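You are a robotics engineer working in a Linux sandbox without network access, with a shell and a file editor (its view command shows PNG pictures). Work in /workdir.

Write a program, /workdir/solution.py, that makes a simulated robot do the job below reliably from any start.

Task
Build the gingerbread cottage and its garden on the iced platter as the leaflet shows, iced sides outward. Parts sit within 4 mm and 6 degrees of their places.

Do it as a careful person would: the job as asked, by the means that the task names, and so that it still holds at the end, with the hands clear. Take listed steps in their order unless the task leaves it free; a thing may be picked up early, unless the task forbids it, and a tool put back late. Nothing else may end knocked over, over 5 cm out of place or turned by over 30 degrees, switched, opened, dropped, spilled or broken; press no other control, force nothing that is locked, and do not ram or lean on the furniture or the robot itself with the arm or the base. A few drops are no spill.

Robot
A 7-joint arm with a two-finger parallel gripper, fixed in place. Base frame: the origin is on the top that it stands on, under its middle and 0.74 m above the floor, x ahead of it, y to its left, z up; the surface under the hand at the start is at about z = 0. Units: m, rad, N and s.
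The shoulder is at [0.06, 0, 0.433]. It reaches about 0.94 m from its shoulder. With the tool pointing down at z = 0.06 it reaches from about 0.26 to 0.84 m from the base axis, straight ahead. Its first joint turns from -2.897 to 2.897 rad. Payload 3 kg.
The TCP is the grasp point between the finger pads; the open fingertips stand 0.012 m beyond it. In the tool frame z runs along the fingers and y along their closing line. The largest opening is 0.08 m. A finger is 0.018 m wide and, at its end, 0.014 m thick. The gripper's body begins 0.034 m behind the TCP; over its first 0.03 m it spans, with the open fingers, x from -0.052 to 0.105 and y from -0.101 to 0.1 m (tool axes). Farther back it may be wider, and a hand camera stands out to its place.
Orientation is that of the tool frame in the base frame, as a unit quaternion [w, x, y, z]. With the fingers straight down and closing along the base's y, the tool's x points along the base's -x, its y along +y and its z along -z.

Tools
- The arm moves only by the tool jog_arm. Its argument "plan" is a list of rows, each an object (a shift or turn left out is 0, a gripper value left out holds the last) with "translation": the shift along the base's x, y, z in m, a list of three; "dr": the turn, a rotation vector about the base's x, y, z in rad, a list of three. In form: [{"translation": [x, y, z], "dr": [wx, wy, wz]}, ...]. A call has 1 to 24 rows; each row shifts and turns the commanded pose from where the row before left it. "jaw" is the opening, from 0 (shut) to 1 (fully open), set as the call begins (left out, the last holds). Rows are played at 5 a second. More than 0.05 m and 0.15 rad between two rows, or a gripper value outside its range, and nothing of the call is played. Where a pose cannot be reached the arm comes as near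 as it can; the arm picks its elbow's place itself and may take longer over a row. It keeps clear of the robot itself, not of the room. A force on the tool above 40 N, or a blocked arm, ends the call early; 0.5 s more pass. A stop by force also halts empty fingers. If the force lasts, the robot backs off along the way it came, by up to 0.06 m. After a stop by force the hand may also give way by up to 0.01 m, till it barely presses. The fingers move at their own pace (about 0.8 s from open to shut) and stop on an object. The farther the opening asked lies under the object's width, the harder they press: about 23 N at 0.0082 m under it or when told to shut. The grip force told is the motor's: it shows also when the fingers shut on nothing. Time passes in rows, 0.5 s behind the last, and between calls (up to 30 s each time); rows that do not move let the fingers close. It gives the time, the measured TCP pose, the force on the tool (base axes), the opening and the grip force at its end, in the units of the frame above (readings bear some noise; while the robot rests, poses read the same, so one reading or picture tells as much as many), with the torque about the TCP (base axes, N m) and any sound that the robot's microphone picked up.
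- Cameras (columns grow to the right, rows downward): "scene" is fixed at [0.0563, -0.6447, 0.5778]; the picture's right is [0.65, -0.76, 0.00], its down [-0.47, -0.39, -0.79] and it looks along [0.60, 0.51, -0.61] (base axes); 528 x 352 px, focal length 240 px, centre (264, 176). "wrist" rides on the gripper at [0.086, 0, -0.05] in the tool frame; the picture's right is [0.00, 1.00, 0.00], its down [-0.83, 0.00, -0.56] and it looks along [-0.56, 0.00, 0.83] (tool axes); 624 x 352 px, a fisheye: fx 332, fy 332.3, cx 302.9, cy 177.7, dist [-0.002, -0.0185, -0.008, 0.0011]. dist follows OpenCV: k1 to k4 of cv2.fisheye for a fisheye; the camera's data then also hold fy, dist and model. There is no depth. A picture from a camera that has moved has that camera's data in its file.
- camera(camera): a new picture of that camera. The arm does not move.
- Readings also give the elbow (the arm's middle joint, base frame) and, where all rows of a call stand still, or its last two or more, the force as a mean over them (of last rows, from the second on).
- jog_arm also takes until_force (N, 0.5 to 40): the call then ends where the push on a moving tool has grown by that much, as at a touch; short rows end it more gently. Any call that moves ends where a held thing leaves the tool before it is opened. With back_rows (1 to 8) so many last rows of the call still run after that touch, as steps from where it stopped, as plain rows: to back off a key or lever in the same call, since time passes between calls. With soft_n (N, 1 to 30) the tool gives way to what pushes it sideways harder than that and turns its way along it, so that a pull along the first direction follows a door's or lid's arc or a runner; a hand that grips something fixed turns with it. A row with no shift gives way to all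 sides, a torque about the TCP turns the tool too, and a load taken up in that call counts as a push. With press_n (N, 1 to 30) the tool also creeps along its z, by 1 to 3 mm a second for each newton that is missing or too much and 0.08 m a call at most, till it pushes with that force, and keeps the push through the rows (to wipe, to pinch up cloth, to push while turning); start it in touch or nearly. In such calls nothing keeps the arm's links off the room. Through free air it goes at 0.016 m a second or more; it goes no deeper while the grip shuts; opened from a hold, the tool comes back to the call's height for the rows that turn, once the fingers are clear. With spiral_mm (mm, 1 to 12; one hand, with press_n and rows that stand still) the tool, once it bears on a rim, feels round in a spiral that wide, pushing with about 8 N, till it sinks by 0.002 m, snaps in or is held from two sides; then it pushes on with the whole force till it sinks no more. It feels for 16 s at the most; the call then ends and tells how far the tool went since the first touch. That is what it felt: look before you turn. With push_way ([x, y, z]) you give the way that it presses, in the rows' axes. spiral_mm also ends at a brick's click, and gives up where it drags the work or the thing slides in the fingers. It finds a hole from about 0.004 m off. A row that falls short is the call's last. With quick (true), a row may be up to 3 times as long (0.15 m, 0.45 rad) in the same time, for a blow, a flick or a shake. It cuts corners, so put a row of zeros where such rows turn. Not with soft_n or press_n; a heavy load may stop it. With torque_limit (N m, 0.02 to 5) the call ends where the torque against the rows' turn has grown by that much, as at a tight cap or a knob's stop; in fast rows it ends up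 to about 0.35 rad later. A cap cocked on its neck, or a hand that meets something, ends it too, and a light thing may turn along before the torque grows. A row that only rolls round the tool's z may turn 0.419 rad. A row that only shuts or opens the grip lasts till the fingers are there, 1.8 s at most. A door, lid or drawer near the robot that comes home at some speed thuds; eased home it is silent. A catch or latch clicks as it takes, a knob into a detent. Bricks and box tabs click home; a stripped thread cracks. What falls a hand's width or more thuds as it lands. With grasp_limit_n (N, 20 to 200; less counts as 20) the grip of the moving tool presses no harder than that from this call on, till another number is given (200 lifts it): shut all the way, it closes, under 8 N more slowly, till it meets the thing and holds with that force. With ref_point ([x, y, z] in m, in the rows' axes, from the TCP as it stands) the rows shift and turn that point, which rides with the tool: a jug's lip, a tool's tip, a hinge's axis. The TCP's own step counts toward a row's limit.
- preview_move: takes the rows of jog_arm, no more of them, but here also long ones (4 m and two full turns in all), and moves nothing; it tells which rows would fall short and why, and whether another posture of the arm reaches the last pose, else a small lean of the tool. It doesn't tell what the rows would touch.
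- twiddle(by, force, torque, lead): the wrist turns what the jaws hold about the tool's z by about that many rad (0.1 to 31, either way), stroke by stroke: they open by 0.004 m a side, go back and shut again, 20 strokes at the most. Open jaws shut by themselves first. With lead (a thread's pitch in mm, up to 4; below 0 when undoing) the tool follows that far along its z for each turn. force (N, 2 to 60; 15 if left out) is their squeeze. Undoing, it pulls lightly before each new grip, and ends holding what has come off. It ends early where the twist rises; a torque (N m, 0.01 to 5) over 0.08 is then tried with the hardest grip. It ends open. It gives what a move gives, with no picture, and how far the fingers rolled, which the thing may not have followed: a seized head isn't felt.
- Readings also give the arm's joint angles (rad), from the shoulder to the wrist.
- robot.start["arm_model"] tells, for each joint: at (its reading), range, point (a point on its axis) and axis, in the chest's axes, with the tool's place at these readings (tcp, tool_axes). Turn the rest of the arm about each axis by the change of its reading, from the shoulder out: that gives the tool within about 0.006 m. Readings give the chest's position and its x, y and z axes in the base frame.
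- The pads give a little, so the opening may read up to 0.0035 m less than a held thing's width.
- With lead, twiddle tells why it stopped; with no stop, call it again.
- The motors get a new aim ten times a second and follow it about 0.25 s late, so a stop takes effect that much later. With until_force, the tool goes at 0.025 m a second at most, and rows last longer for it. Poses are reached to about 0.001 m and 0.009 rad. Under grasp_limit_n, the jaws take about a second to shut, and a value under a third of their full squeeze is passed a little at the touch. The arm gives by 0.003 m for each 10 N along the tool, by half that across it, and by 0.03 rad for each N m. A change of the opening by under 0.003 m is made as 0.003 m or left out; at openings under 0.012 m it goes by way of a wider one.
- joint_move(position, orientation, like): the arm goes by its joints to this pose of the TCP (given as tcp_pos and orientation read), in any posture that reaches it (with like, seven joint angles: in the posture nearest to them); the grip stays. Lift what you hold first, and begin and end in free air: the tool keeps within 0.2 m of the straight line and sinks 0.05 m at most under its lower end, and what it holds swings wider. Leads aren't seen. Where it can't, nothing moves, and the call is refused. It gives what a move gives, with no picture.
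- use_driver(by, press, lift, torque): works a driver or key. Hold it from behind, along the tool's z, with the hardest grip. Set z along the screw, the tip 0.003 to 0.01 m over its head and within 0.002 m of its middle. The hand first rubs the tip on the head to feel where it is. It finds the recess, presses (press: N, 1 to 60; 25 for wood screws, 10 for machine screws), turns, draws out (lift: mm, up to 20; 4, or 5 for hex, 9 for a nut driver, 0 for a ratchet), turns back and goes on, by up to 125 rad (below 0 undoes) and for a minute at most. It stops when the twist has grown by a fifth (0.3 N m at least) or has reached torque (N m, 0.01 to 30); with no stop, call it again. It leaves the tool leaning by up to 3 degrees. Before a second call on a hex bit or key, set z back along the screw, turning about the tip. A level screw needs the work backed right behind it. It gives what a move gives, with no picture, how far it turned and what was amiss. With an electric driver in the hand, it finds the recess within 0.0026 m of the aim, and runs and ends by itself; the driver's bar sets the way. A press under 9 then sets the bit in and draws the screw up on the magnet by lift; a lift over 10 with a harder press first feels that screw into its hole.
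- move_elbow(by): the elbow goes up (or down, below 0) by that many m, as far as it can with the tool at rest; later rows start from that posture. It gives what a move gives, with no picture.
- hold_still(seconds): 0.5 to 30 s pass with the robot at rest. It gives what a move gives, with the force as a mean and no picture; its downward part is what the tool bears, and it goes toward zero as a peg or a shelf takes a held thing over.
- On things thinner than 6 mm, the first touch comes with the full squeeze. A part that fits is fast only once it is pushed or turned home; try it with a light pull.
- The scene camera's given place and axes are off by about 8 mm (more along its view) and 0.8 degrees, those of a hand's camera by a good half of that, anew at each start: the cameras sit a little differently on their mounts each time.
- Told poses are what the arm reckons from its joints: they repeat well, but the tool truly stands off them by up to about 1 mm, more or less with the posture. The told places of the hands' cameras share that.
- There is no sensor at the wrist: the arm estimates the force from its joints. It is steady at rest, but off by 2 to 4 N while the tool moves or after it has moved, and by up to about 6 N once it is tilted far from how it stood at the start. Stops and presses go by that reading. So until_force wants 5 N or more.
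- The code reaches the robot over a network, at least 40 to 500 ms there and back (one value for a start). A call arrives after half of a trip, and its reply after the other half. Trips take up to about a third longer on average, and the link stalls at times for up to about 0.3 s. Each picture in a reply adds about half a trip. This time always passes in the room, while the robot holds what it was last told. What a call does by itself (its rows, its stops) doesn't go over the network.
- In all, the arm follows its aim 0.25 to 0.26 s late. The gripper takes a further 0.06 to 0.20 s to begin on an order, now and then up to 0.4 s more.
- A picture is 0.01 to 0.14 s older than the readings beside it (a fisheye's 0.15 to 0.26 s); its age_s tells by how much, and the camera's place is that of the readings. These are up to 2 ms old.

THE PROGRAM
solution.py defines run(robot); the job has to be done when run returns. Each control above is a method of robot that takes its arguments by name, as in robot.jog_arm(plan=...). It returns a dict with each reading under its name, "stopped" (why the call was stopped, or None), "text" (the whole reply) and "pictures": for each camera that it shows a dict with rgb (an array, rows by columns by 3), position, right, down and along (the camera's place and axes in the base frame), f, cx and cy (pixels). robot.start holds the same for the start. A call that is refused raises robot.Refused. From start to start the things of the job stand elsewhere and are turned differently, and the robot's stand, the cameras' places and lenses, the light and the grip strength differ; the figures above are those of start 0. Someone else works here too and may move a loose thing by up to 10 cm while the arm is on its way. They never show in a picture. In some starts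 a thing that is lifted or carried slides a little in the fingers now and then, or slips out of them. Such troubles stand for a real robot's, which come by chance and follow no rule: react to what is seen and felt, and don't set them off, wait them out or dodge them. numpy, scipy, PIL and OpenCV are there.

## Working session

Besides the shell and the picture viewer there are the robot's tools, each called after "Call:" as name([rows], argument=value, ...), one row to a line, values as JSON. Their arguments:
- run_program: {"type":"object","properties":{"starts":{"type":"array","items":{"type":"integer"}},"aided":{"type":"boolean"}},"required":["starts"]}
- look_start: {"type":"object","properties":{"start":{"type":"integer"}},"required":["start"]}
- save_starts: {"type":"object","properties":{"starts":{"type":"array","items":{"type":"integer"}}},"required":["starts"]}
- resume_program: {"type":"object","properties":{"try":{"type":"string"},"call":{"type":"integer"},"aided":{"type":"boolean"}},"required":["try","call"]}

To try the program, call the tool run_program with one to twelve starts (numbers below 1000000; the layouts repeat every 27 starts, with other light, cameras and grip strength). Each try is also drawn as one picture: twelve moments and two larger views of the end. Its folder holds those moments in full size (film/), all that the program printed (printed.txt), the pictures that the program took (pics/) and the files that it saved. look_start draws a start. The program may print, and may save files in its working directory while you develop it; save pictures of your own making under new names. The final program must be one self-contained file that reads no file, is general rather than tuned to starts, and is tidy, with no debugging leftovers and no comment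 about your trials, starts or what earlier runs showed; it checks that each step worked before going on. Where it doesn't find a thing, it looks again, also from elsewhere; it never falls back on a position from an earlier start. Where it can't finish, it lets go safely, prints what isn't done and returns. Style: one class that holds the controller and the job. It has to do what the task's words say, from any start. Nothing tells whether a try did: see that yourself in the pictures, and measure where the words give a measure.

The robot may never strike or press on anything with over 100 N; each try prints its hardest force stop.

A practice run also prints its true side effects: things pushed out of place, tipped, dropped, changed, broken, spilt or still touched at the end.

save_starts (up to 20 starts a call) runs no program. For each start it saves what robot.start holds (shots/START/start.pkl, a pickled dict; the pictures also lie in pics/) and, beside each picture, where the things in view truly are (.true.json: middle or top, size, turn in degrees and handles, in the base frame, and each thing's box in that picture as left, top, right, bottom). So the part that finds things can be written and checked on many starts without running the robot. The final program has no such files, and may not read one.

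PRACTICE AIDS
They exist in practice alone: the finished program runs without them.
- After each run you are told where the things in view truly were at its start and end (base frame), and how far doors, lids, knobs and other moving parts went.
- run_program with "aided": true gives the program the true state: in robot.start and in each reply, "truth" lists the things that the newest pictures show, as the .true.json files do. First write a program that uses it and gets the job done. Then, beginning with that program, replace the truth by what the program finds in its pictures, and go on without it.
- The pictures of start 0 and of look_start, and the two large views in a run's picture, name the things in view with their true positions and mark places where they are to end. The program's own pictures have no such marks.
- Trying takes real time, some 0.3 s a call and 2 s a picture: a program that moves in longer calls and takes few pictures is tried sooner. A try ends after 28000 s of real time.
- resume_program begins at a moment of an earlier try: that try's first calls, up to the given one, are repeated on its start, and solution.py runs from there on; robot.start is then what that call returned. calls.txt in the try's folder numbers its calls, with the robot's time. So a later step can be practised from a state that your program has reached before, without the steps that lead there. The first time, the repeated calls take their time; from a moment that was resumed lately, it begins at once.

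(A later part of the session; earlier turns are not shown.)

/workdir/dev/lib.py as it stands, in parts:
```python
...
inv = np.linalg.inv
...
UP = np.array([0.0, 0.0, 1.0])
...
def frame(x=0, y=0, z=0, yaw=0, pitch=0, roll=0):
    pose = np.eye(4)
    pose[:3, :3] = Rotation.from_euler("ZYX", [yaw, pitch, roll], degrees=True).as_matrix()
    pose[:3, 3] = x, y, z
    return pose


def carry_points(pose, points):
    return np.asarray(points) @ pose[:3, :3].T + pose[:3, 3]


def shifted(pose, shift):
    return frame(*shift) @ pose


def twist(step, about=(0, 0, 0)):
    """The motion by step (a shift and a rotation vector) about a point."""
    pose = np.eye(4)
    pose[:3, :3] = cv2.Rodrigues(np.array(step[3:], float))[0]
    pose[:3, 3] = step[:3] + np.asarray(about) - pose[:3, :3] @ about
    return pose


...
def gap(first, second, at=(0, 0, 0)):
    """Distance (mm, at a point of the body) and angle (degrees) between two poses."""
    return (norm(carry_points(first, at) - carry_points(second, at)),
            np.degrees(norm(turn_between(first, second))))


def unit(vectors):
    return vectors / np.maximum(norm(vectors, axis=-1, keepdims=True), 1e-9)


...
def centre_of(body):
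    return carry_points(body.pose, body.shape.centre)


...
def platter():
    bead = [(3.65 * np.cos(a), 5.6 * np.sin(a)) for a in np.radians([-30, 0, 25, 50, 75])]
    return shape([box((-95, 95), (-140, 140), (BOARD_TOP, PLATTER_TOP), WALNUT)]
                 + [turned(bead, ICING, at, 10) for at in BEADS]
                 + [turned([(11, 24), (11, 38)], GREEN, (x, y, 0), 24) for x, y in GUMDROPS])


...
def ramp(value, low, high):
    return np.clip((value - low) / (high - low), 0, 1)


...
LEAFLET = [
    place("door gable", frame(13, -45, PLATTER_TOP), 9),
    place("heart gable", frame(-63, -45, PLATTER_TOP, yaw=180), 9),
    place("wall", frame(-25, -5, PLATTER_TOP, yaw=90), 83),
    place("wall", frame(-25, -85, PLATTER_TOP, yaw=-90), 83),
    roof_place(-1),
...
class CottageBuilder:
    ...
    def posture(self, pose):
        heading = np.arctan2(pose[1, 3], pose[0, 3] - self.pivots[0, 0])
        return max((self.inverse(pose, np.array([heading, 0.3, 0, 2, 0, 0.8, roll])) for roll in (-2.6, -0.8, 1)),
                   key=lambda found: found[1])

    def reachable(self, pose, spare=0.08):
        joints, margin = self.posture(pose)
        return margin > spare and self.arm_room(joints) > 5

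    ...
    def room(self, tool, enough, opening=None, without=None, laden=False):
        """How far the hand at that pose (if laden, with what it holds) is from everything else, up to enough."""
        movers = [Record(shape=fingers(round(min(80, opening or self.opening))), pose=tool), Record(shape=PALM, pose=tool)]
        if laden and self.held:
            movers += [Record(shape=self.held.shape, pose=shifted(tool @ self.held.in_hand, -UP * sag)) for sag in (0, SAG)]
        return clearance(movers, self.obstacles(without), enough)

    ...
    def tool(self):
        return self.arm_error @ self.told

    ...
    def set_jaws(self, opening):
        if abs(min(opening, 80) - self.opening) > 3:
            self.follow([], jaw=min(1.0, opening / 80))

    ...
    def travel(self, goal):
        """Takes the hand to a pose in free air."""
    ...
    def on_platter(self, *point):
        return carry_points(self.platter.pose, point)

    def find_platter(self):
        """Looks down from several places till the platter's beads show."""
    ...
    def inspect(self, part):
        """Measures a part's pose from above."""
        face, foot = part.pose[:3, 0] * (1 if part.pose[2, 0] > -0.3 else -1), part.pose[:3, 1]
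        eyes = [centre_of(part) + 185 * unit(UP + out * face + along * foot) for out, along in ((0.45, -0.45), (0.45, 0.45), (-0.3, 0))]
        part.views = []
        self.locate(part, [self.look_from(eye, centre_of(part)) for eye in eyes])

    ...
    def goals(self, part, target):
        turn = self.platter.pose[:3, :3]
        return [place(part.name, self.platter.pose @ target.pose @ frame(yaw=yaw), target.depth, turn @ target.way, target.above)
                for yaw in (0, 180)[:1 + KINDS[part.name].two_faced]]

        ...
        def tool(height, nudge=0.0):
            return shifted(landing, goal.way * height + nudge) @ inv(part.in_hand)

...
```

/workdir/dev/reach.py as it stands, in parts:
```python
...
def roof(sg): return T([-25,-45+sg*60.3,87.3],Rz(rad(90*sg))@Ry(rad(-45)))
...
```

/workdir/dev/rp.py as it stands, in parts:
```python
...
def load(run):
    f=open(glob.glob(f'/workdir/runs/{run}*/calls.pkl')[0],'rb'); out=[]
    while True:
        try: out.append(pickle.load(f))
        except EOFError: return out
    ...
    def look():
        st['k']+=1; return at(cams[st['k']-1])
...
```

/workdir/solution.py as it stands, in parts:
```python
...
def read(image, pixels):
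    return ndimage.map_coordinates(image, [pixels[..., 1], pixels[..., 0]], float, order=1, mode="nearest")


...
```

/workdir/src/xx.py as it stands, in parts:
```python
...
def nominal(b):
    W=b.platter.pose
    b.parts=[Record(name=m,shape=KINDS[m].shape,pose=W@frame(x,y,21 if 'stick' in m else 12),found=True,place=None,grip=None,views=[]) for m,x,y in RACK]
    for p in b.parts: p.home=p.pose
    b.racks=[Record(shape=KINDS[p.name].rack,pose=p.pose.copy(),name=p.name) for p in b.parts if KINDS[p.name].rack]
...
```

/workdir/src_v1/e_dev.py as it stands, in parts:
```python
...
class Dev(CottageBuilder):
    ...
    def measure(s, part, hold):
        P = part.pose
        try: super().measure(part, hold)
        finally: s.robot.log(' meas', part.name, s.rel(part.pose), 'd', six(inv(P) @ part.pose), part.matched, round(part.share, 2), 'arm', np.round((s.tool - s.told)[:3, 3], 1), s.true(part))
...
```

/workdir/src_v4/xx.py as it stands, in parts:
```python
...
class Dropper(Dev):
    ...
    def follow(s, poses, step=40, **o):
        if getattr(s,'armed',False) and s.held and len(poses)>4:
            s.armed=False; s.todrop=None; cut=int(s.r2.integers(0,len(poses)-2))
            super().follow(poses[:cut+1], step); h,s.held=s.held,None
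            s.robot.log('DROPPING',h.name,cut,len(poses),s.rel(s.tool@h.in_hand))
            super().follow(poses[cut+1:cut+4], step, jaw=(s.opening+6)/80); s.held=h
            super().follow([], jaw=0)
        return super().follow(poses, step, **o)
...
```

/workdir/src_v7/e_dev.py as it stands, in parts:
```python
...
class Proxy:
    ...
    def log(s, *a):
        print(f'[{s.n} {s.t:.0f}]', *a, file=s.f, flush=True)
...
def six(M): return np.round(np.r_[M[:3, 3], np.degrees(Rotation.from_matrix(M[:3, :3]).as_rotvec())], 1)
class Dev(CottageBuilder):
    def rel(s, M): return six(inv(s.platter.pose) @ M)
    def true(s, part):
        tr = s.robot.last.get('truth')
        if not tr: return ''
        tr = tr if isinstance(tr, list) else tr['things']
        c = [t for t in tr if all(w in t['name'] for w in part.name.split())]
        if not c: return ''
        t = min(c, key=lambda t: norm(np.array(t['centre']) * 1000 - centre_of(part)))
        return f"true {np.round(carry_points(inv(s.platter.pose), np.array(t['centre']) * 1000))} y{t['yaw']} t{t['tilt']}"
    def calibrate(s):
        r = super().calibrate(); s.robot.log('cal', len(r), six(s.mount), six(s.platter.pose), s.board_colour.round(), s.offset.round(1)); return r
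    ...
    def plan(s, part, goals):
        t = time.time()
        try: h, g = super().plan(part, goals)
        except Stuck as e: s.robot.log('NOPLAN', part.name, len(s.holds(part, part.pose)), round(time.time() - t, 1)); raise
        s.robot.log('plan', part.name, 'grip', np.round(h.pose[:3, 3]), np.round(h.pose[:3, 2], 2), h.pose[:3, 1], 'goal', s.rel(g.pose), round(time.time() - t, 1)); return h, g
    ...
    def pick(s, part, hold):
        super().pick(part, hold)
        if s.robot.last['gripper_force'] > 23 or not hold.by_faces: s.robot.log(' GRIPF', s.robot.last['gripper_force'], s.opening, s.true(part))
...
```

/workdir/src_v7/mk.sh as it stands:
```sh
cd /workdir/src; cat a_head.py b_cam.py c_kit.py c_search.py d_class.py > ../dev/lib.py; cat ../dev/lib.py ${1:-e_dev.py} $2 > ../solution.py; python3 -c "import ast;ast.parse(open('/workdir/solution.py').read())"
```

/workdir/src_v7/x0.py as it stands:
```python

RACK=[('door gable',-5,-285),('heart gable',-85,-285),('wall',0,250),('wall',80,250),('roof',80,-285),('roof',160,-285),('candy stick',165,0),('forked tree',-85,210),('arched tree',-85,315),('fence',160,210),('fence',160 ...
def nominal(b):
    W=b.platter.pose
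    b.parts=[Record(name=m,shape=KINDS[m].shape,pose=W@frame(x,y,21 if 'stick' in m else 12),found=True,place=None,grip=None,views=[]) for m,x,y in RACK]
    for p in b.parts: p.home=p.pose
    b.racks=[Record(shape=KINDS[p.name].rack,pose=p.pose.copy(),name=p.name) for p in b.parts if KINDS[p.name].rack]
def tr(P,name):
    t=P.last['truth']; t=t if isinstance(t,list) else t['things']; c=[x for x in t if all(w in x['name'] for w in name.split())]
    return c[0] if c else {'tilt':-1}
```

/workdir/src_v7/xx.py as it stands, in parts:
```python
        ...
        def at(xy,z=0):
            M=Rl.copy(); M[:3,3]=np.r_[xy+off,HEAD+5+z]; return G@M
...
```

```bash
cd /workdir/runs; for s in 22 9 0; do echo == $s; grep -v -E "REVIEW|recognise|cal |plan" 038_start$s/log.txt | cut -c1-215 | sed -E 's/the commanded pose.*\[(-?[0-9.]+, -?[0-9.]+, -?[0-9.]+)\]/[\1]/' | head -48; done
```

```text
== 22
[27 54]  meas roof [ 159.8 -285.2   11.5   -0.    -0.1   -0. ] d [-0.2 -0.2 -0.5 -0.  -0.1 -0. ] 196 0.93 arm [0.2 0.1 0.4] true [ 160. -283.   53.] y90.0 t0
[37 79] laid tool [ 136.4 -163.5  118.4] op 31.4 sq 0.0 F [-0.1, 0.3, 0.4] true [  80. -283.   53.] y90.0 t0
[37 79] LOST roof
[56 112]  found roof [ 135.5 -135.1   28.7   76.5   76.   -65. ] 754 0.96 true [ 135. -173.   22.] y180.0 t81
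[72 144]  found roof [ 135.6 -135.2   28.8   76.5   76.1  -65.1] 1512 0.95 true [ 135. -173.   22.] y180.0 t81
[80 168]  meas roof [ 135.7 -135.1   28.4   76.    76.1  -65.6] d [ 0.3  0.1  0.   0.  -0.4 -0.3] 476 0.97 arm [ 0.8 -0.1  0.9] true [ 135. -173.   22.] y180.0 t81
[80 168] found tool [ 135.6 -212.6  120.2] op 24.4 sq 0.0 F None true [ 135. -173.   22.] y180.0 t81
[85 180] at corner tool [ 177.1 -153.5   25.6] op 79.9 sq 0.1 F [1.2, 0.2, 1.5] true [ 135. -173.   22.] y180.0 t81
[86 184] STOP jog_arm stopped in row 3: the held thing left the tool; [0.3, 2.6, -0.6] []
[86 184] closed tool [ 177.4 -149.8   26. ] op 0.0 sq 16.0 F [0.3, 2.6, -0.6] true [ 108. -190.   16.] y-180.0 t90
[88 188] left tool [ 177.  -154.4   64.7] op 79.5 sq 0.1 F [0.3, 0.3, 0.4] true [ 103. -188.   16.] y-179.0 t90
[99 208]  meas roof [ 142.9 -148.4   15.8   69.    69.   -68.5] d [10.4  7.4 15.  -1.2 -9.2  1.1] 167 0.41 arm [1.1 1.8 0.6] true [ 103. -188.   16.] y-179.0 t90
[104 220] at corner tool [ 182.9 -162.8   24.8] op 79.5 sq 0.1 F [0.6, 0.5, 0.5] true [ 103. -188.   16.] y-179.0 t90
[105 224] closed tool [ 183.6 -158.3   25.6] op 0.0 sq 14.6 F [0.8, 7.9, 0.9] true [ 107. -187.   16.] y171.0 t90
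[107 229] left tool [ 181.4 -168.7   64.1] op 79.9 sq 0.0 F [0.7, 0.3, -1.1] true [ 105. -187.   16.] y172.0 t90
[118 248]  meas roof [ 131.2 -152.7   14.3   73.9   64.   -76.7] d [  1.3 -11.7   4.2   9.1  -1.7  -1. ] 201 0.46 arm [-0.6 -0.7  0.6] true [ 105. -187.   16.] y172.0 t90
[123 261] at corner tool [ 178.  -170.7   25. ] op 79.9 sq 0.1 F [0.5, -0.3, -0.4] true [ 105. -187.   16.] y172.0 t90
[124 265] STOP jog_arm stopped in row 3: the held thing left the tool; [1.1, 4.0, -0.7] []
[124 265] closed tool [ 179.9 -164.5   25.7] op 0.0 sq 15.1 F [1.1, 4.0, -0.7] true [ 105. -190.   16.] y169.0 t90
[126 270] left tool [ 178.  -171.4   64.8] op 79.9 sq 0.0 F [0.3, 0.7, 0.3] true [ 102. -190.   16.] y170.0 t90
[137 289]  meas roof [ 107.1 -152.8   16.2   76.9   64.6  -77.1] d [ -1.6 -23.8   3.8   1.9   2.1  -0.3] 400 0.93 arm [-1.8 -0.7  0.7] true [ 102. -190.   16.] y170.0 t90
[141 301] STOP jog_arm stopped in row 6: the force on the tool passed its limit at 45 N (the readings are from after the stop); [0.4, 0.2, 0.6] []
== 9
[27 47]  meas roof [ 158.8 -285.7   12.1    0.    -0.1    0. ] d [-1.2 -0.7  0.1  0.  -0.1  0. ] 193 0.89 arm [0.4 0.2 0.2] true [ 159. -287.   53.] y90.0 t0
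[37 69] laid tool [ 136.3 -163.   118.2] op 31.9 sq 0.1 F [0.4, -0.6, -3.3] true [  79. -287.   53.] y90.0 t0
[37 69] LOST roof
[57 96]  found roof [ 134.7 -216.4   14.7  -61.6   62.6   73. ] 705 0.92 true [ 136. -178.   22.] y179.0 t81
[73 124]  found roof [ 135.9 -136.6   28.3   76.9   76.   -65.1] 1411 0.92 true [ 136. -178.   22.] y179.0 t81
[83 149]  meas roof [ 136.1 -136.6   28.    76.3   75.8  -65.7] d [ 0.3  0.2  0.1  0.  -0.6 -0.3] 440 0.94 arm [0.9 0.2 0.5] true [ 136. -178.   22.] y179.0 t81
[83 149] found tool [ 178.9 -170.1  116.4] op 24.8 sq 0.0 F None true [ 136. -178.   22.] y179.0 t81
[88 160] at corner tool [ 178.1 -155.1   24.9] op 79.9 sq 0.1 F [1.4, 1.3, 0.5] true [ 136. -178.   22.] y179.0 t81
[89 161] STOP jog_arm stopped in row 1: the held thing left the tool; [1.0, 3.7, -0.5] []
[89 161] closed tool [ 178.8 -150.2   26.1] op 0.0 sq 15.9 F [1.0, 3.7, -0.5] true [ 109. -194.   16.] y-180.0 t90
[91 165] left tool [ 177.3 -155.3   65. ] op 79.9 sq 0.0 F [0.1, 0.5, -1.7] true [ 105. -193.   16.] y-179.0 t90
[102 181]  meas roof [ 136.1 -136.6   28.    76.3   75.8  -65.7] d [ 0. -0.  0.  0. -0. -0.] 124 0.32 arm [ 0.9  2.3 -0.2] true [ 105. -193.   16.] y-179.0 t90
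[102 181] LOST roof
[126 218]  meas roof [  78.  -290.8   11.4    0.5    0.    -0.2] d [-2.  -5.8 -0.6  0.5  0.  -0.2] 245 0.71 arm [0.7 0.5 0. ] true [  77. -294.   53.] y90.0 t0
[127 219]  found roof [ 106.6 -230.1   14.9  -69.6   69.5   70.1] 493 0.91 true [ 105. -193.   16.] y-179.0 t90
[142 245]  found roof [ 105.6 -149.2   14.7   68.6   70.1  -69.2] 971 0.92 true [ 105. -193.   16.] y-179.0 t90
[147 266] STOP jog_arm stopped in row 9: the force on the tool changed by as much as was asked; [0.1, 0.2, 0.3] []
[147 266] at corner tool [ 144.8 -164.6   31.6] op 79.9 sq 0.1 F [0.1, 0.2, 0.3] true [ 105. -193.   16.] y-179.0 t90
[148 267] closed tool [ 145.3 -164.2   31.6] op 0.0 sq 15.9 F [2.4, 2.8, 0.2] true [ 105. -193.   16.] y180.0 t90
[150 271] left tool [ 145.  -164.3   65.2] op 79.9 sq 0.1 F [-0.3, -0.2, -0.6] true [  99. -183.   16.] y-178.0 t90
[161 286]  meas roof [  98.1 -140.2   14.8   67.9   70.7  -68.3] d [-0.  -7.4 -9.1 -1.1  0.1  0.1] 409 0.96 arm [ 1.5  0.7 -0.8] true [  99. -183.   16.] y-178.0 t90
[164 293] at corner tool [ 147.6 -149.1   25.7] op 79.9 sq 0.1 F [1.2, -0.1, -0.6] true [  99. -183.   16.] y-178.0 t90
[165 295] closed tool [ 147.6 -148.8   25.5] op 0.0 sq 16.3 F [2.0, 1.6, -1.0] true [  75. -193.   16.] y177.0 t90
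[167 298] left tool [ 147.7 -148.9   64.7] op 79.9 sq 0.1 F [-0.1, 1.4, -2.1] true [  75. -193.   16.] y177.0 t90
[176 311]  meas roof [  79.4 -144.6   28.3   71.8   58.3  -62.5] d [-13.3 -18.9   3.8   1.8  -3.9  11.9] 198 0.41 arm [ 1.6  0.8 -0.8] true [  75. -193.   16.] y177.0 t90
[181 324] pressing tool [  81.4 -185.1   51.8] op 20.0 sq 0.0 F [0.1, 2.2, 13.4] true [  75. -193.   16.] y177.0 t90
[182 329] dragged [42.9  1.1 -0. ] tool [ 121.8 -184.3   47.6] op 20.0 sq 0.0 F [-0.7, -2.2, 17.5] true [  75. -193.   16.] y177.0 t90
[193 345]  meas roof [ 122.3 -143.6   28.3   71.8   58.3  -62.5] d [-0. -0.  0. -0.  0. -0.] 126 0.3 arm [ 1.   1.2 -0.8] true [  75. -193.   16.] y177.0 t90
[193 345] LOST roof
[219 388]  meas roof [  74.7 -295.4   15.3   -2.    19.5    0.5] d [-3.3 -4.6  3.9 -2.5 19.5  0.6] 108 0.47 arm [-0.7 -0.3 -0. ] true [  92. -297.   53.] y90.0 t22
[220 391]  found roof [  74.9 -230.2   15.   -66.6   71.4   67.4] 586 0.91 true [  75. -193.   16.] y177.0 t90
[235 419]  found roof [  74.9 -230.2   15.   -66.4   71.4   67.6] 1226 0.91 true [  75. -193.   16.] y177.0 t90
[239 442] pressing tool [  77.3 -189.1   31.4] op 20.0 sq 0.1 F [0.0, 0.0, 5.7] true [  75. -193.   15.] y177.0 t90
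[240 445] STOP jog_arm stopped in row 12: the force on the tool passed its limit at 40 N (the readings are from after the stop); [1.0, 0.0, -0.6] []
[240 445] dragged [56.8  5.8 -0. ] tool [  96.6 -188.    31.9] op 20.0 sq 0.1 F [1.0, 0.0, -0.6] true [  77. -193.   16.] y177.0 t90
[251 461]  meas roof [ 131.7 -224.4   15.   -66.4   71.4   67.6] d [ 0. -0.  0. -0.  0.  0.] 138 0.32 arm [ 1.   1.1 -0.5] true [  77. -193.   16.] y177.0 t90
[251 461] LOST roof
[279 501]  meas roof [  77.2 -295.2   14.4   -0.    28.5   -0.2] d [ 2.7  0.2  0.   2.   9.  -0.2] 220 0.6 arm [ 1.5  0.1 -0. ] true [  96. -297.   51.] y90.0 t29
[280 504]  found roof [  81.2 -149.6   15.1   71.3   68.2  -72.1] 552 0.88 true [  77. -193.   16.] y177.0 t90
[294 532]  found roof [  76.6 -230.2   15.1  -66.9   71.7   67.3] 1067 0.91 true [  77. -193.   16.] y177.0 t90
[300 558] STOP jog_arm stopped in row 7: the force on the tool changed by as much as was asked; [-0.7, 0.1, 6.1] []
[300 558] wedge 12 0 tool [  82.3 -188.7   45.7] op 79.9 sq 0.0 F [-0.7, 0.1, 6.1] true [  77. -193.   16.] y177.0 t90
[301 559] left tool [  78.1 -190.2   52.3] op 79.9 sq 0.1 F [0.4, 0.5, -1.2] true [  77. -193.   16.] y177.0 t90
[305 566] STOP jog_arm stopped in row 9: the force on the tool passed its limit at 74 N (the readings are from after the stop); [-2.7, -0.3, 3.4] []
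[305 566] wedge 25 0 tool [  78.3 -189.7   41.5] op 79.9 sq 0.0 F [-2.7, -0.3, 3.4] true [  77. -193.   16.] y177.0 t90
[306 567] left tool [  79.  -189.6   54.3] op 79.9 sq 0.1 F [1.3, 0.4, -0.9] true [  77. -193.   16.] y177.0 t90
[309 572] STOP jog_arm stopped in row 6: the force on the tool passed its limit at 55 N (the readings are from after the stop); [-0.6, 1.2, 1.5] []
[310 575] STOP jog_arm stopped in row 13: the force on the tool changed by as much as was asked; [-0.4, 0.9, 3.4] []
== 0
[27 52]  meas roof [ 159.5 -285.8   11.6   -0.1   -0.     0. ] d [-0.5 -0.8 -0.4 -0.1 -0.   0. ] 158 0.75 arm [0.3 0.  0. ] true [ 160. -285.   53.] y90.0 t0
[37 76] laid tool [ 134.8 -164.2  118.7] op 32.6 sq 0.0 F [0.0, -1.7, -0.3] true [  80. -285.   53.] y90.0 t0
[37 76] LOST roof
[56 108]  found roof [ 136.7 -215.    15.4  -62.8   62.1   74.2] 738 0.94 true [ 136. -175.   22.] y-179.0 t81
[72 140]  found roof [ 135.7 -135.1   28.7   75.5   76.8  -64.2] 1490 0.94 true [ 136. -175.   22.] y-179.0 t81
[80 164]  meas roof [ 135.8 -135.2   28.8   75.2   76.7  -64.4] d [-0.1  0.2  0.1  0.  -0.3 -0.1] 477 0.98 arm [0.5 0.5 0.9] true [ 136. -175.   22.] y-179.0 t81
[80 164] found tool [ 136.8 -211.6  120.9] op 24.5 sq 0.1 F None true [ 136. -175.   22.] y-179.0 t81
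[85 176] at corner tool [ 177.5 -153.    25.1] op 79.6 sq 0.3 F [1.3, -0.9, 2.1] true [ 136. -175.   22.] y-179.0 t81
[86 180] closed tool [ 177.3 -149.    25.5] op 0.0 sq 5.5 F [2.4, 5.0, 0.9] true [ 109. -192.   16.] y-180.0 t90
[88 185] left tool [ 176.9 -155.9   64. ] op 79.6 sq 0.1 F [-0.2, -1.5, -0.7] true [ 107. -190.   16.] y180.0 t90
[97 200]  meas roof [ 146.5 -149.3   18.2   72.1   71.1  -67.4] d [ 8.1 10.6 15.7  0.9 -6.   1.1] 159 0.37 arm [ 0.7  1.  -0.5] true [ 107. -190.   16.] y180.0 t90
[100 211] at corner tool [ 185.2 -165.4   24.6] op 79.9 sq 0.1 F [1.2, -1.8, 0.5] true [ 107. -190.   16.] y180.0 t90
[101 214] closed tool [ 185.7 -162.    25.8] op 0.0 sq 18.3 F [1.2, 5.5, 0.6] true [ 109. -192.   16.] y171.0 t90
[103 219] left tool [ 184.9 -167.9   64.5] op 79.6 sq 0.1 F [1.1, -1.4, -1.0] true [ 108. -192.   16.] y172.0 t90
[114 238]  meas roof [ 134.1 -152.6   15.7   75.6   65.5  -75. ] d [  2.2 -12.5   3.5   8.   -2.8  -0.4] 197 0.44 arm [-1.5  2.7  0.3] true [ 108. -192.   16.] y172.0 t90
[119 250] at corner tool [ 181.1 -169.8   24.8] op 79.9 sq 0.0 F [0.7, -2.0, 1.3] true [ 108. -192.   16.] y172.0 t90
[120 254] closed tool [ 182.3 -165.5   25.2] op 0.0 sq 8.6 F [1.3, 7.7, 0.3] true [ 108. -193.   16.] y168.0 t90
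[122 260] left tool [ 180.1 -174.6   64.7] op 79.7 sq 0.1 F [0.9, -2.4, -0.4] true [ 104. -193.   16.] y170.0 t90
[133 278]  meas roof [ 108.5 -152.8   15.3   76.9   64.3  -77.7] d [  0.3 -25.3   3.8   2.7  -0.5  -0.7] 384 0.95 arm [-3.3  0.5 -0.1] true [ 104. -193.   16.] y170.0 t90
[137 288] STOP jog_arm stopped in row 6: the force on the tool passed its limit at 40 N (the readings are from after the stop); [-0.2, -1.2, 3.6] []
```

```bash
cd /workdir; cat > src/x12.py <<'E'

def run(robot):
    np.set_printoptions(suppress=True, linewidth=200); P = Proxy(robot); b = Dev(P)
    try: trial(P,b)
    except BaseException: P.log(traceback.format_exc())
    b.follow([shifted(b.tool,60*UP)],8); P.log('end')
def trial(P,b):
    b.find_platter(); b.calibrate(); nominal(b); W=b.platter.pose; roof=b.parts[5]; X,Y=W[:3,0],W[:3,1]
    def say(m): P.log(m, 'tool', b.rel(b.tool)[:3], 'op', round(b.opening,1), 'F', P.last.get('wrist_force'), b.true(roof))
    def refind():
        roof.pose=shifted(roof.pose,min((np.array(t['centre'])*1000-centre_of(roof) for t in P.last['truth'] if 'roof' in t['name']),key=norm))
        b.set_jaws(25); b.inspect(roof)
    def hand(at, closing, lean=np.zeros(3), opening=80):
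        opts=[]
        for s in (1,-1):
            z=unit(-UP+lean); c=s*unit(closing-z*(closing@z)); T=frame(*at); T[:3,:3]=np.array([np.cross(c,z),c,z]).T
            if b.reachable(T) and b.room(shifted(T,3*UP),3,opening,roof)>1: opts.append(T)
        return max(opts,key=lambda T:b.posture(T)[1])
    hold,_=b.plan(roof,b.goals(roof,LEAFLET[4])); b.measure(roof,hold); b.pick(roof,hold)
    pose=W@frame(105,-135,12+4)@frame(pitch=25)
    b.travel(shifted(pose,25*UP)@inv(roof.in_hand)); b.follow([pose@inv(roof.in_hand)],3); b.held=None; b.follow([],jaw=.4); b.follow([b.tool@frame(z=-60)],8)
    roof.pose=W@frame(112,-135,16,pitch=90); b.look(); refind(); say('found')
    def axes():
        return centre_of(roof), roof.pose[:3,1]*np.sign(roof.pose[:3,1]@Y), roof.pose[:3,2]*np.sign(roof.pose[:3,2]@X)
    for force,off,lean in ((12,0,0),(22,0,0),(22,0,0.7)):
        c,y,z=axes(); at=c+off*z-y*(28 if not lean else 45); at[2]=W[2,3]+12+(13 if not lean else 16)
        T=hand(at,z,y*lean); b.follow([],jaw=1); b.travel(shifted(T,30*UP)); b.follow([shifted(T,10*UP)],4,until_force=10); b.follow([T],1,until_force=force); say(f'wedge {force} {off} {lean}')
        if gap(b.tool,T)[0]<4:
            b.follow([],jaw=0,grasp_limit_n=20); say('closed'); b.follow([shifted(T,25*UP)],3); say('lifted'); b.follow([shifted(T,1*UP)],3,until_force=10); b.follow([],jaw=1)
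        b.follow([shifted(b.tool,30*UP)],8); say('left')
    refind()
    for press,mv in ((1.0,-12*Y),(2.5,12*Y)):
        c,y,z=axes(); T=hand(c+UP*(3.7+12),z,opening=20); b.set_jaws(20); b.travel(shifted(T,20*UP)); b.follow([shifted(T,-press*UP)],2,until_force=15); say('pressing')
        b.follow([shifted(T,mv-press*UP)],2,until_force=15); say(f'dragged {(inv(W)[:3,:3]@mv).round(1)}'); b.follow([shifted(b.tool,30*UP)],5)
    refind()
    c,y,z=axes(); edge=carry_points(inv(W),c)[0]+40.5
    T0=hand(b.on_platter(edge+20,-108,12+12+2.3),Y,-X*0.14,25); side=np.sign(T0[:3,0]@-X); tip=frame(9*side,0,12)
    def tool_at(x,zz,lean=1.0):
        R=twist(np.r_[0,0,0,(1-lean)*np.cross(T0[:3,2],-UP)])@T0; R[:3,3]=0
        return shifted(R,b.on_platter(x,-108,zz)-carry_points(R,tip[:3,3]))
    b.set_jaws(25); b.travel(tool_at(edge+8,45)); b.follow([tool_at(edge+8,15.6)],3,until_force=10); say('beside')
    b.follow([tool_at(95+81-1.5,15.6)],2,until_force=12); say('braced')
    path=[]
    for psi in np.radians(np.arange(5,91,5)):
        L=81-1.5-SPIRAL*min(1,np.degrees(psi)/30)*(1-ramp(np.degrees(psi),40,80))+0.7*ramp(np.degrees(psi),40,80)
        path.append(tool_at(95+7.5*np.sin(psi)+L*np.cos(psi)-3.6*np.sin(psi),12+L*np.sin(psi)+3.6*np.cos(psi),1-ramp(np.degrees(psi),60,90)))
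    for k in range(0,18,3):
        ok=b.follow(path[k:k+3],3.6,until_force=18); say(f'psi {5*k+15}')
        if not ok: break
    b.follow([shifted(b.tool,6*UP)],1); b.follow([shifted(b.tool,30*UP)],5); b.follow([]); say('stands?')
    P.log([ (t['name'],t['centre'],t['yaw']) for t in P.last['truth'] if 'platter' in t['name']], six(W))
SPIRAL=2.0
E
cat src/x0.py src/x12.py > src/xx.py; sh src/mk.sh e_dev.py xx.py; cd dev; python3 - <<'E'
from rp import *
C=load('038_start9'); print(type(C[30][2]['truth']))
E
```

```text
<class 'list'>
```

Call:
run_program(starts=[22,9], aided=true)

```text
start 22: the program ran to its end; ended at 120 s after 59 calls; force stops 0; side effects: none; picture: runs/039_start22/film.png
truly, at the start (base frame, m): gingerbread door gable middle [0.465, -0.05, 0.071], turned 90.0 degrees; gingerbread heart gable middle [0.385, -0.05, 0.071], turned 90.0 degrees; gingerbread wall middle [0.47, 0.485, 0.045], turned 90.0 degrees; gingerbread wall middle [0.55, 0.485, 0.045], turned 90.0 degrees; gingerbread roof middle [0.55, -0.05, 0.053], turned 90.0 degrees; gingerbread roof middle [0.63, -0.05, 0.053], turned 90.0 degrees; striped candy stick middle [0.635, 0.235, 0.027], turned 179.0 degrees; forked gingerbread tree middle [0.385, 0.445, 0.056], turned 90.0 degrees; arched gingerbread tree middle [0.385, 0.55, 0.056], turned 90.0 degrees; gingerbread fence middle [0.63, 0.445, 0.031], turned 90.0 degrees; gingerbread fence middle [0.63, 0.55, 0.031], turned 90.0 degrees; yellow flower lollipop middle [0.47, 0.595, 0.046], turned 90.0 degrees; pink flower lollipop middle [0.55, 0.595, 0.046], turned 90.0 degrees; gingerbread cottage leaflet middle [0.222, 0.249, 0.133], turned 92.0 degrees; iced platter middle [0.47,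 0.235, 0.025], turned 90.0 degrees; green pastry board middle [0.51, 0.235, 0.014], turned 90.0 degrees
truly, at the end (base frame, m): gingerbread door gable middle [0.465, -0.05, 0.071], turned 90.0 degrees; gingerbread heart gable middle [0.385, -0.05, 0.071], turned 90.0 degrees; gingerbread wall middle [0.47, 0.485, 0.045], turned 90.0 degrees; gingerbread wall middle [0.55, 0.485, 0.045], turned 90.0 degrees; gingerbread roof middle [0.55, -0.05, 0.053], turned 90.0 degrees; gingerbread roof middle [0.623, 0.101, 0.016], turned 89.0 degrees; striped candy stick middle [0.635, 0.235, 0.027], turned 180.0 degrees; forked gingerbread tree middle [0.385, 0.445, 0.056], turned 90.0 degrees; arched gingerbread tree middle [0.385, 0.55, 0.056], turned 90.0 degrees; gingerbread fence middle [0.63, 0.445, 0.031], turned 90.0 degrees; gingerbread fence middle [0.63, 0.55, 0.031], turned 90.0 degrees; green pastry board middle [0.51, 0.235, 0.014], turned 90.0 degrees; iced platter middle [0.47, 0.235, 0.025], turned 90.0 degrees; gingerbread cottage leaflet middle [0.222, 0.249, 0.133], turned 92.0 degrees

start 9: the program ran to its end; ended at 103 s after 59 calls; force stops 0; side effects: none; picture: runs/039_start9/film.png
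truly, at the start (base frame, m): gingerbread door gable middle [0.465, 0.0, 0.071], turned 90.0 degrees; gingerbread heart gable middle [0.385, 0.0, 0.071], turned 90.0 degrees; gingerbread wall middle [0.47, 0.535, 0.045], turned 90.0 degrees; gingerbread wall middle [0.55, 0.535, 0.045], turned 90.0 degrees; gingerbread roof middle [0.55, 0.0, 0.053], turned 90.0 degrees; gingerbread roof middle [0.63, 0.0, 0.053], turned 90.0 degrees; striped candy stick middle [0.635, 0.285, 0.027], turned 179.0 degrees; forked gingerbread tree middle [0.385, 0.495, 0.056], turned 90.0 degrees; arched gingerbread tree middle [0.385, 0.6, 0.056], turned 90.0 degrees; gingerbread fence middle [0.63, 0.495, 0.031], turned 90.0 degrees; gingerbread fence middle [0.63, 0.6, 0.031], turned 90.0 degrees; iced platter middle [0.47, 0.285, 0.025], turned 90.0 degrees; green pastry board middle [0.51, 0.285, 0.014], turned 90.0 degrees
truly, at the end (base frame, m): gingerbread door gable middle [0.465, 0.0, 0.071], turned 90.0 degrees; gingerbread heart gable middle [0.385, 0.0, 0.071], turned 90.0 degrees; gingerbread wall middle [0.47, 0.535, 0.045], turned 90.0 degrees; gingerbread wall middle [0.55, 0.535, 0.045], turned 90.0 degrees; gingerbread roof middle [0.55, 0.0, 0.053], turned 90.0 degrees; gingerbread roof middle [0.622, 0.151, 0.016], turned 91.0 degrees; striped candy stick middle [0.635, 0.285, 0.027], turned 180.0 degrees; forked gingerbread tree middle [0.385, 0.495, 0.056], turned 90.0 degrees; arched gingerbread tree middle [0.385, 0.6, 0.056], turned 90.0 degrees; gingerbread fence middle [0.63, 0.495, 0.031], turned 90.0 degrees; gingerbread fence middle [0.63, 0.6, 0.031], turned 90.0 degrees; yellow flower lollipop middle [0.47, 0.645, 0.046], turned 90.0 degrees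; pink flower lollipop middle [0.55, 0.645, 0.046], turned 90.0 degrees; green pastry board middle [0.51, 0.285, 0.014], turned 90.0 degrees; iced platter middle [0.47, 0.285, 0.025], turned 90.0 degrees; gingerbread cottage leaflet middle [0.225, 0.223, 0.133], turned 91.0 degrees
```

```bash
cd /workdir/runs; for s in 22 9; do echo == $s; grep -v -E "REVIEW|recognise|cal |plan" 039_start$s/log.txt | cut -c1-215 | sed -E 's/the commanded pose.*//' | head -48; done
```

```text
== 22
[27 54]  meas roof [ 159.5 -285.4   11.6   -0.     0.1   -0. ] d [-0.5 -0.4 -0.4 -0.   0.1 -0. ] 192 0.93 arm [0.2 0.1 0.2] true [ 160. -283.   53.] y90.0 t0
[46 90]  meas roof [ 114.1 -134.3   16.     0.3   90.2   -0.6] d [-0.1 -1.9  0.8  0.6  0.2 -0.2] 451 0.93 arm [0.3 0.4 0.8] true [ 154. -132.   16.] y89.0 t90
[46 90] found tool [ 197.6 -131.8  111.6] op 24.4 F None true [ 154. -132.   16.] y89.0 t90
[52 105] STOP jog_arm stopped in row 8: the force on the tool changed by as much as was asked; 
[52 105] wedge 12 0 0 tool [ 154.2 -162.8   33.4] op 79.9 F [-2.1, -0.1, 1.7] true [ 154. -132.   16.] y89.0 t90
[53 107] left tool [ 154.3 -163.    62.6] op 79.9 F [-0.1, 0.3, 0.4] true [ 154. -132.   16.] y89.0 t90
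[57 115] wedge 22 0 0 tool [ 155.2 -162.6   32. ] op 79.9 F [-3.4, 0.6, 17.0] true [ 155. -132.   16.] y89.0 t90
[58 117] left tool [ 153.4 -162.5   54.9] op 79.9 F [-0.8, -0.9, 0.1] true [ 153. -132.   16.] y89.0 t90
[58 117] Traceback (most recent call last):
  File "solution.py", line 1504, in run
    try: trial(P,b)
         ~~~~~^^^^^
  File "solution.py", line 1527, in trial
    T=hand(at,z,y*lean); b.follow([],jaw=1); b.travel(shifted(T,30*UP)); b.follow([shifted(T,10*UP)],4,until_force=10); b.follow([T],1,until_force=force); say(f'wedge {force} {off} {lean}')
  File "solution.py", line 1518, in hand
    return max(opts,key=lambda T:b.posture(T)[1])
ValueError: max() iterable argument is empty

[59 120] end
== 9
[27 46]  meas roof [ 159.4 -285.6   11.9    0.    -0.     0. ] d [-0.6 -0.6 -0.1  0.  -0.   0. ] 195 0.91 arm [0.4 0.1 0.2] true [ 160. -287.   53.] y90.0 t0
[46 78]  meas roof [ 112.5 -135.    15.3   -0.6   89.7    0.8] d [ 0.8  0.7  0.1 -0.9 -0.3  0.1] 461 0.95 arm [-0.3  0.2  0.1] true [ 153. -136.   16.] y91.0 t90
[46 78] found tool [ 195.7 -135.8  110.6] op 24.8 F None true [ 153. -136.   16.] y91.0 t90
[52 90] STOP jog_arm stopped in row 10: the force on the tool changed by as much as was asked; 
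[52 90] wedge 12 0 0 tool [ 154.4 -162.1   31.5] op 79.9 F [2.1, 0.2, 3.3] true [ 153. -136.   16.] y91.0 t90
[53 92] left tool [ 153.6 -162.    60.3] op 79.9 F [1.1, 0.7, -2.3] true [ 152. -136.   16.] y91.0 t90
[57 99] wedge 22 0 0 tool [ 153.8 -162.4   30.6] op 79.9 F [-3.0, 0.6, 11.2] true [ 152. -136.   16.] y91.0 t90
[58 101] left tool [ 153.  -162.3   55. ] op 79.9 F [0.3, -0.4, -2.4] true [ 152. -136.   16.] y91.0 t90
[58 101] Traceback (most recent call last):
  File "solution.py", line 1504, in run
    try: trial(P,b)
         ~~~~~^^^^^
  File "solution.py", line 1527, in trial
    T=hand(at,z,y*lean); b.follow([],jaw=1); b.travel(shifted(T,30*UP)); b.follow([shifted(T,10*UP)],4,until_force=10); b.follow([T],1,until_force=force); say(f'wedge {force} {off} {lean}')
  File "solution.py", line 1518, in hand
    return max(opts,key=lambda T:b.posture(T)[1])
ValueError: max() iterable argument is empty

[59 103] end
```

```bash
cd /workdir; python3 - <<'E'
s=open('src/x12.py').read()
s=s.replace("for force,off,lean in ((12,0,0),(22,0,0),(22,0,0.7)):","for force,off,lean in ():").replace("        b.follow([shifted(b.tool,30*UP)],8); say('left')\n    refind()\n","")
open('src/x12.py','w').write(s)
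E
cat src/x0.py src/x12.py > src/xx.py; sh src/mk.sh e_dev.py xx.py; python3 -m py_compile solution.py && echo ok
```

```text
ok
```

Call:
run_program(starts=[22,9], aided=true)

```text
start 22: the program ran to its end; ended at 170 s after 81 calls; force stops 0; side effects: none; picture: runs/040_start22/film.png
truly, at the start (base frame, m): gingerbread door gable middle [0.465, -0.05, 0.071], turned 90.0 degrees; gingerbread heart gable middle [0.385, -0.05, 0.071], turned 90.0 degrees; gingerbread wall middle [0.47, 0.485, 0.045], turned 90.0 degrees; gingerbread wall middle [0.55, 0.485, 0.045], turned 90.0 degrees; gingerbread roof middle [0.55, -0.05, 0.053], turned 90.0 degrees; gingerbread roof middle [0.63, -0.05, 0.053], turned 90.0 degrees; striped candy stick middle [0.635, 0.235, 0.027], turned 179.0 degrees; forked gingerbread tree middle [0.385, 0.445, 0.056], turned 90.0 degrees; arched gingerbread tree middle [0.385, 0.55, 0.056], turned 90.0 degrees; gingerbread fence middle [0.63, 0.445, 0.031], turned 90.0 degrees; gingerbread fence middle [0.63, 0.55, 0.031], turned 90.0 degrees; yellow flower lollipop middle [0.47, 0.595, 0.046], turned 90.0 degrees; pink flower lollipop middle [0.55, 0.595, 0.046], turned 90.0 degrees; gingerbread cottage leaflet middle [0.222, 0.249, 0.133], turned 92.0 degrees; iced platter middle [0.47, 0.235, 0.025], turned 90.0 degrees; green pastry board middle [0.51, 0.235, 0.014], turned 90.0 degrees
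truly, at the end (base frame, m): gingerbread door gable middle [0.465, -0.05, 0.071], turned 90.0 degrees; gingerbread heart gable middle [0.385, -0.05, 0.071], turned 90.0 degrees; gingerbread wall middle [0.47, 0.485, 0.045], turned 90.0 degrees; gingerbread wall middle [0.55, 0.485, 0.045], turned 90.0 degrees; gingerbread roof middle [0.55, -0.05, 0.053], turned 90.0 degrees; gingerbread roof middle [0.605, 0.1, 0.016], turned 90.0 degrees; striped candy stick middle [0.635, 0.235, 0.027], turned 180.0 degrees; forked gingerbread tree middle [0.385, 0.445, 0.056], turned 90.0 degrees; arched gingerbread tree middle [0.385, 0.55, 0.056], turned 90.0 degrees; gingerbread fence middle [0.63, 0.445, 0.031], turned 90.0 degrees; gingerbread fence middle [0.63, 0.55, 0.031], turned 90.0 degrees; green pastry board middle [0.51, 0.235, 0.014], turned 90.0 degrees; iced platter middle [0.469, 0.235, 0.025], turned 90.0 degrees; gingerbread cottage leaflet middle [0.222, 0.249, 0.133], turned 92.0 degrees

start 9: the program ran to its end; ended at 146 s after 81 calls; force stops 0; side effects: none; picture: runs/040_start9/film.png
truly, at the start (base frame, m): gingerbread door gable middle [0.465, 0.0, 0.071], turned 90.0 degrees; gingerbread heart gable middle [0.385, 0.0, 0.071], turned 90.0 degrees; gingerbread wall middle [0.47, 0.535, 0.045], turned 90.0 degrees; gingerbread wall middle [0.55, 0.535, 0.045], turned 90.0 degrees; gingerbread roof middle [0.55, 0.0, 0.053], turned 90.0 degrees; gingerbread roof middle [0.63, 0.0, 0.053], turned 90.0 degrees; striped candy stick middle [0.635, 0.285, 0.027], turned 179.0 degrees; forked gingerbread tree middle [0.385, 0.495, 0.056], turned 90.0 degrees; arched gingerbread tree middle [0.385, 0.6, 0.056],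 turned 90.0 degrees; gingerbread fence middle [0.63, 0.495, 0.031], turned 90.0 degrees; gingerbread fence middle [0.63, 0.6, 0.031], turned 90.0 degrees; iced platter middle [0.47, 0.285, 0.025], turned 90.0 degrees; green pastry board middle [0.51, 0.285, 0.014], turned 90.0 degrees
truly, at the end (base frame, m): gingerbread door gable middle [0.465, 0.0, 0.071], turned 90.0 degrees; gingerbread heart gable middle [0.385, 0.0, 0.071], turned 90.0 degrees; gingerbread wall middle [0.47, 0.535, 0.045], turned 90.0 degrees; gingerbread wall middle [0.55, 0.535, 0.045], turned 90.0 degrees; gingerbread roof middle [0.55, 0.0, 0.053], turned 90.0 degrees; gingerbread roof middle [0.604, 0.146, 0.016], turned 90.0 degrees; striped candy stick middle [0.635, 0.285, 0.027], turned 180.0 degrees; forked gingerbread tree middle [0.385, 0.495, 0.056], turned 90.0 degrees; arched gingerbread tree middle [0.385, 0.6, 0.056], turned 90.0 degrees; gingerbread fence middle [0.63, 0.495, 0.031], turned 90.0 degrees; gingerbread fence middle [0.63, 0.6, 0.031], turned 90.0 degrees; green pastry board middle [0.51, 0.285, 0.014], turned 90.0 degrees; iced platter middle [0.469, 0.285, 0.025], turned 90.0 degrees; gingerbread cottage leaflet middle [0.225, 0.223, 0.133], turned 91.0 degrees
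```

```bash
cd /workdir/runs; for s in 22 9; do echo == $s; grep -v -E "REVIEW|recognise|cal |plan" 040_start$s/log.txt | cut -c1-215 | sed -E 's/the commanded pose.*//' | head -48; done
```

```text
== 22
[27 54]  meas roof [ 159.8 -285.2   11.7   -0.1   -0.     0. ] d [-0.2 -0.2 -0.3 -0.1 -0.   0. ] 196 0.93 arm [0.4 0.1 0.2] true [ 160. -283.   53.] y90.0 t0
[46 90]  meas roof [ 114.5 -134.8   15.9    0.2   90.1   -0.5] d [ 0.1 -1.6  0.   0.5  0.1 -0.2] 446 0.92 arm [0.2 0.2 0.5] true [ 155. -133.   16.] y89.0 t90
[46 90] found tool [ 198.8 -133.6  110.6] op 24.4 F None true [ 155. -133.   16.] y89.0 t90
[51 103] pressing tool [ 155.2 -134.7   33. ] op 19.2 F [-3.6, -1.2, 4.7] true [ 155. -133.   16.] y89.0 t90
[52 105] dragged [  0. -12.   0.] tool [ 156.2 -143.9   32.5] op 19.2 F [-0.4, 5.9, 7.7] true [ 156. -141.   16.] y90.0 t90
[55 112] pressing tool [ 156.1 -135.3   32.8] op 18.9 F [-1.3, -2.1, 9.6] true [ 155. -144.   16.] y89.0 t90
[56 115] dragged [-0. 12. -0.] tool [ 157.  -128.    32.5] op 19.2 F [0.5, -10.2, 14.7] true [ 155. -137.   16.] y90.0 t90
[66 131]  meas roof [ 113.1 -134.8   15.7    0.2   89.9   -0.2] d [ 0.3 -1.9  0.6 -0.2 -0.1  0.2] 471 0.97 arm [ 0.1 -0.2  0.4] true [ 153. -133.   16.] y90.0 t90
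[70 143] beside tool [ 212.8 -108.1   26.6] op 24.4 F [0.0, 0.7, 0.0] true [ 153. -133.   16.] y90.0 t90
[71 147] braced tool [ 185.6 -108.1   27.2] op 24.4 F [1.5, -0.7, 0.0] true [ 135. -133.   16.] y90.0 t90
[72 149] psi 15 tool [ 182.1 -108.2   46.7] op 24.4 F [0.1, -0.2, -0.6] true [ 135. -133.   16.] y90.0 t90
[73 151] psi 30 tool [ 174.4 -108.    64.7] op 24.4 F [-0.6, -0.2, 0.4] true [ 135. -133.   16.] y90.0 t90
[74 153] psi 45 tool [ 163.4 -108.3   80.5] op 24.4 F [-0.4, -0.1, -0.6] true [ 135. -133.   16.] y90.0 t90
[75 156] psi 60 tool [ 148.3 -107.6   93.1] op 24.4 F [0.1, 0.0, 0.1] true [ 135. -133.   16.] y90.0 t90
[76 158] psi 75 tool [ 129.9 -108.8  101.6] op 24.4 F [0.8, 0.3, -1.1] true [ 135. -133.   16.] y90.0 t90
[77 161] psi 90 tool [ 107.7 -108.1  104.2] op 24.4 F [0.4, -0.2, -0.1] true [ 135. -133.   16.] y90.0 t90
[80 167] stands? tool [ 107.8 -107.9  140.7] op 24.4 F [0.0, -0.3, 0.1] true [ 135. -133.   16.] y90.0 t90
[80 167] [('iced platter', [0.469, 0.235, 0.025], 90.0)] [470.3 233.5  -0.   -0.   -0.   -0.1]
[81 170] end
== 9
[27 46]  meas roof [ 159.2 -285.6   11.9    0.    -0.1    0. ] d [-0.8 -0.6 -0.1  0.  -0.1  0. ] 193 0.89 arm [0.3 0.1 0.2] true [ 159. -287.   53.] y90.0 t0
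[46 77]  meas roof [ 113.7 -135.7   15.4   -0.3   89.9    0.7] d [ 0.7  1.1  0.5 -0.6 -0.1  0.3] 451 0.93 arm [0.2 0.5 0.1] true [ 154. -137.   16.] y91.0 t90
[46 77] found tool [ 197.8 -136.7  111.2] op 24.8 F None true [ 154. -137.   16.] y91.0 t90
[51 88] pressing tool [ 155.1 -135.    31.4] op 19.7 F [0.5, 0.5, 3.7] true [ 154. -137.   16.] y91.0 t90
[52 90] dragged [  0. -12.  -0.] tool [ 154.1 -145.9   31.4] op 20.0 F [1.5, 3.5, 7.0] true [ 154. -140.   16.] y91.0 t90
[55 97] pressing tool [ 155.7 -134.6   31.3] op 19.4 F [-1.2, 1.2, 5.9] true [ 154. -141.   16.] y91.0 t90
[56 99] STOP jog_arm stopped in row 6: the force on the tool changed by as much as was asked; 
[56 99] dragged [-0. 12.  0.] tool [ 154.9 -128.5   31.4] op 20.0 F [0.5, 0.8, -0.8] true [ 154. -140.   16.] y91.0 t90
[66 112]  meas roof [ 113.3 -138.6   15.8   -0.4   90.3    0.6] d [ 0.3  1.6  0.2 -0.   0.4 -0.1] 466 0.96 arm [ 0.8  0.4 -0.1] true [ 154. -140.   16.] y91.0 t90
[70 122] beside tool [ 212.9 -109.    26.4] op 24.8 F [0.3, 0.6, -1.0] true [ 154. -140.   16.] y91.0 t90
[71 126] braced tool [ 185.2 -108.4   26.9] op 24.8 F [2.7, 0.6, -2.2] true [ 134. -141.   16.] y90.0 t90
[72 128] psi 15 tool [ 182.4 -108.2   46. ] op 24.8 F [1.9, -0.2, -1.6] true [ 134. -141.   16.] y90.0 t90
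[73 130] psi 30 tool [ 174.9 -108.5   65.2] op 24.8 F [1.5, 1.7, -1.4] true [ 134. -141.   16.] y90.0 t90
[74 131] psi 45 tool [ 163.3 -108.7   80. ] op 24.8 F [1.8, 1.1, -1.1] true [ 134. -141.   16.] y90.0 t90
[75 133] psi 60 tool [ 148.5 -107.7   93.3] op 24.8 F [1.0, -0.7, -1.5] true [ 134. -141.   16.] y90.0 t90
[76 135] psi 75 tool [ 129.5 -108.5  101.6] op 24.8 F [1.6, 1.3, -1.7] true [ 134. -141.   16.] y90.0 t90
[77 138] psi 90 tool [ 108.5 -108.3  104.5] op 24.8 F [1.3, 1.4, -0.8] true [ 134. -141.   16.] y90.0 t90
[80 144] stands? tool [ 108.2 -108.2  141.1] op 24.8 F [0.9, -0.3, -0.6] true [ 134. -141.   16.] y90.0 t90
[80 144] [('iced platter', [0.469, 0.285, 0.025], 90.0)] [469.9 286.3  -0.1   0.   -0.    0.2]
[81 146] end
```

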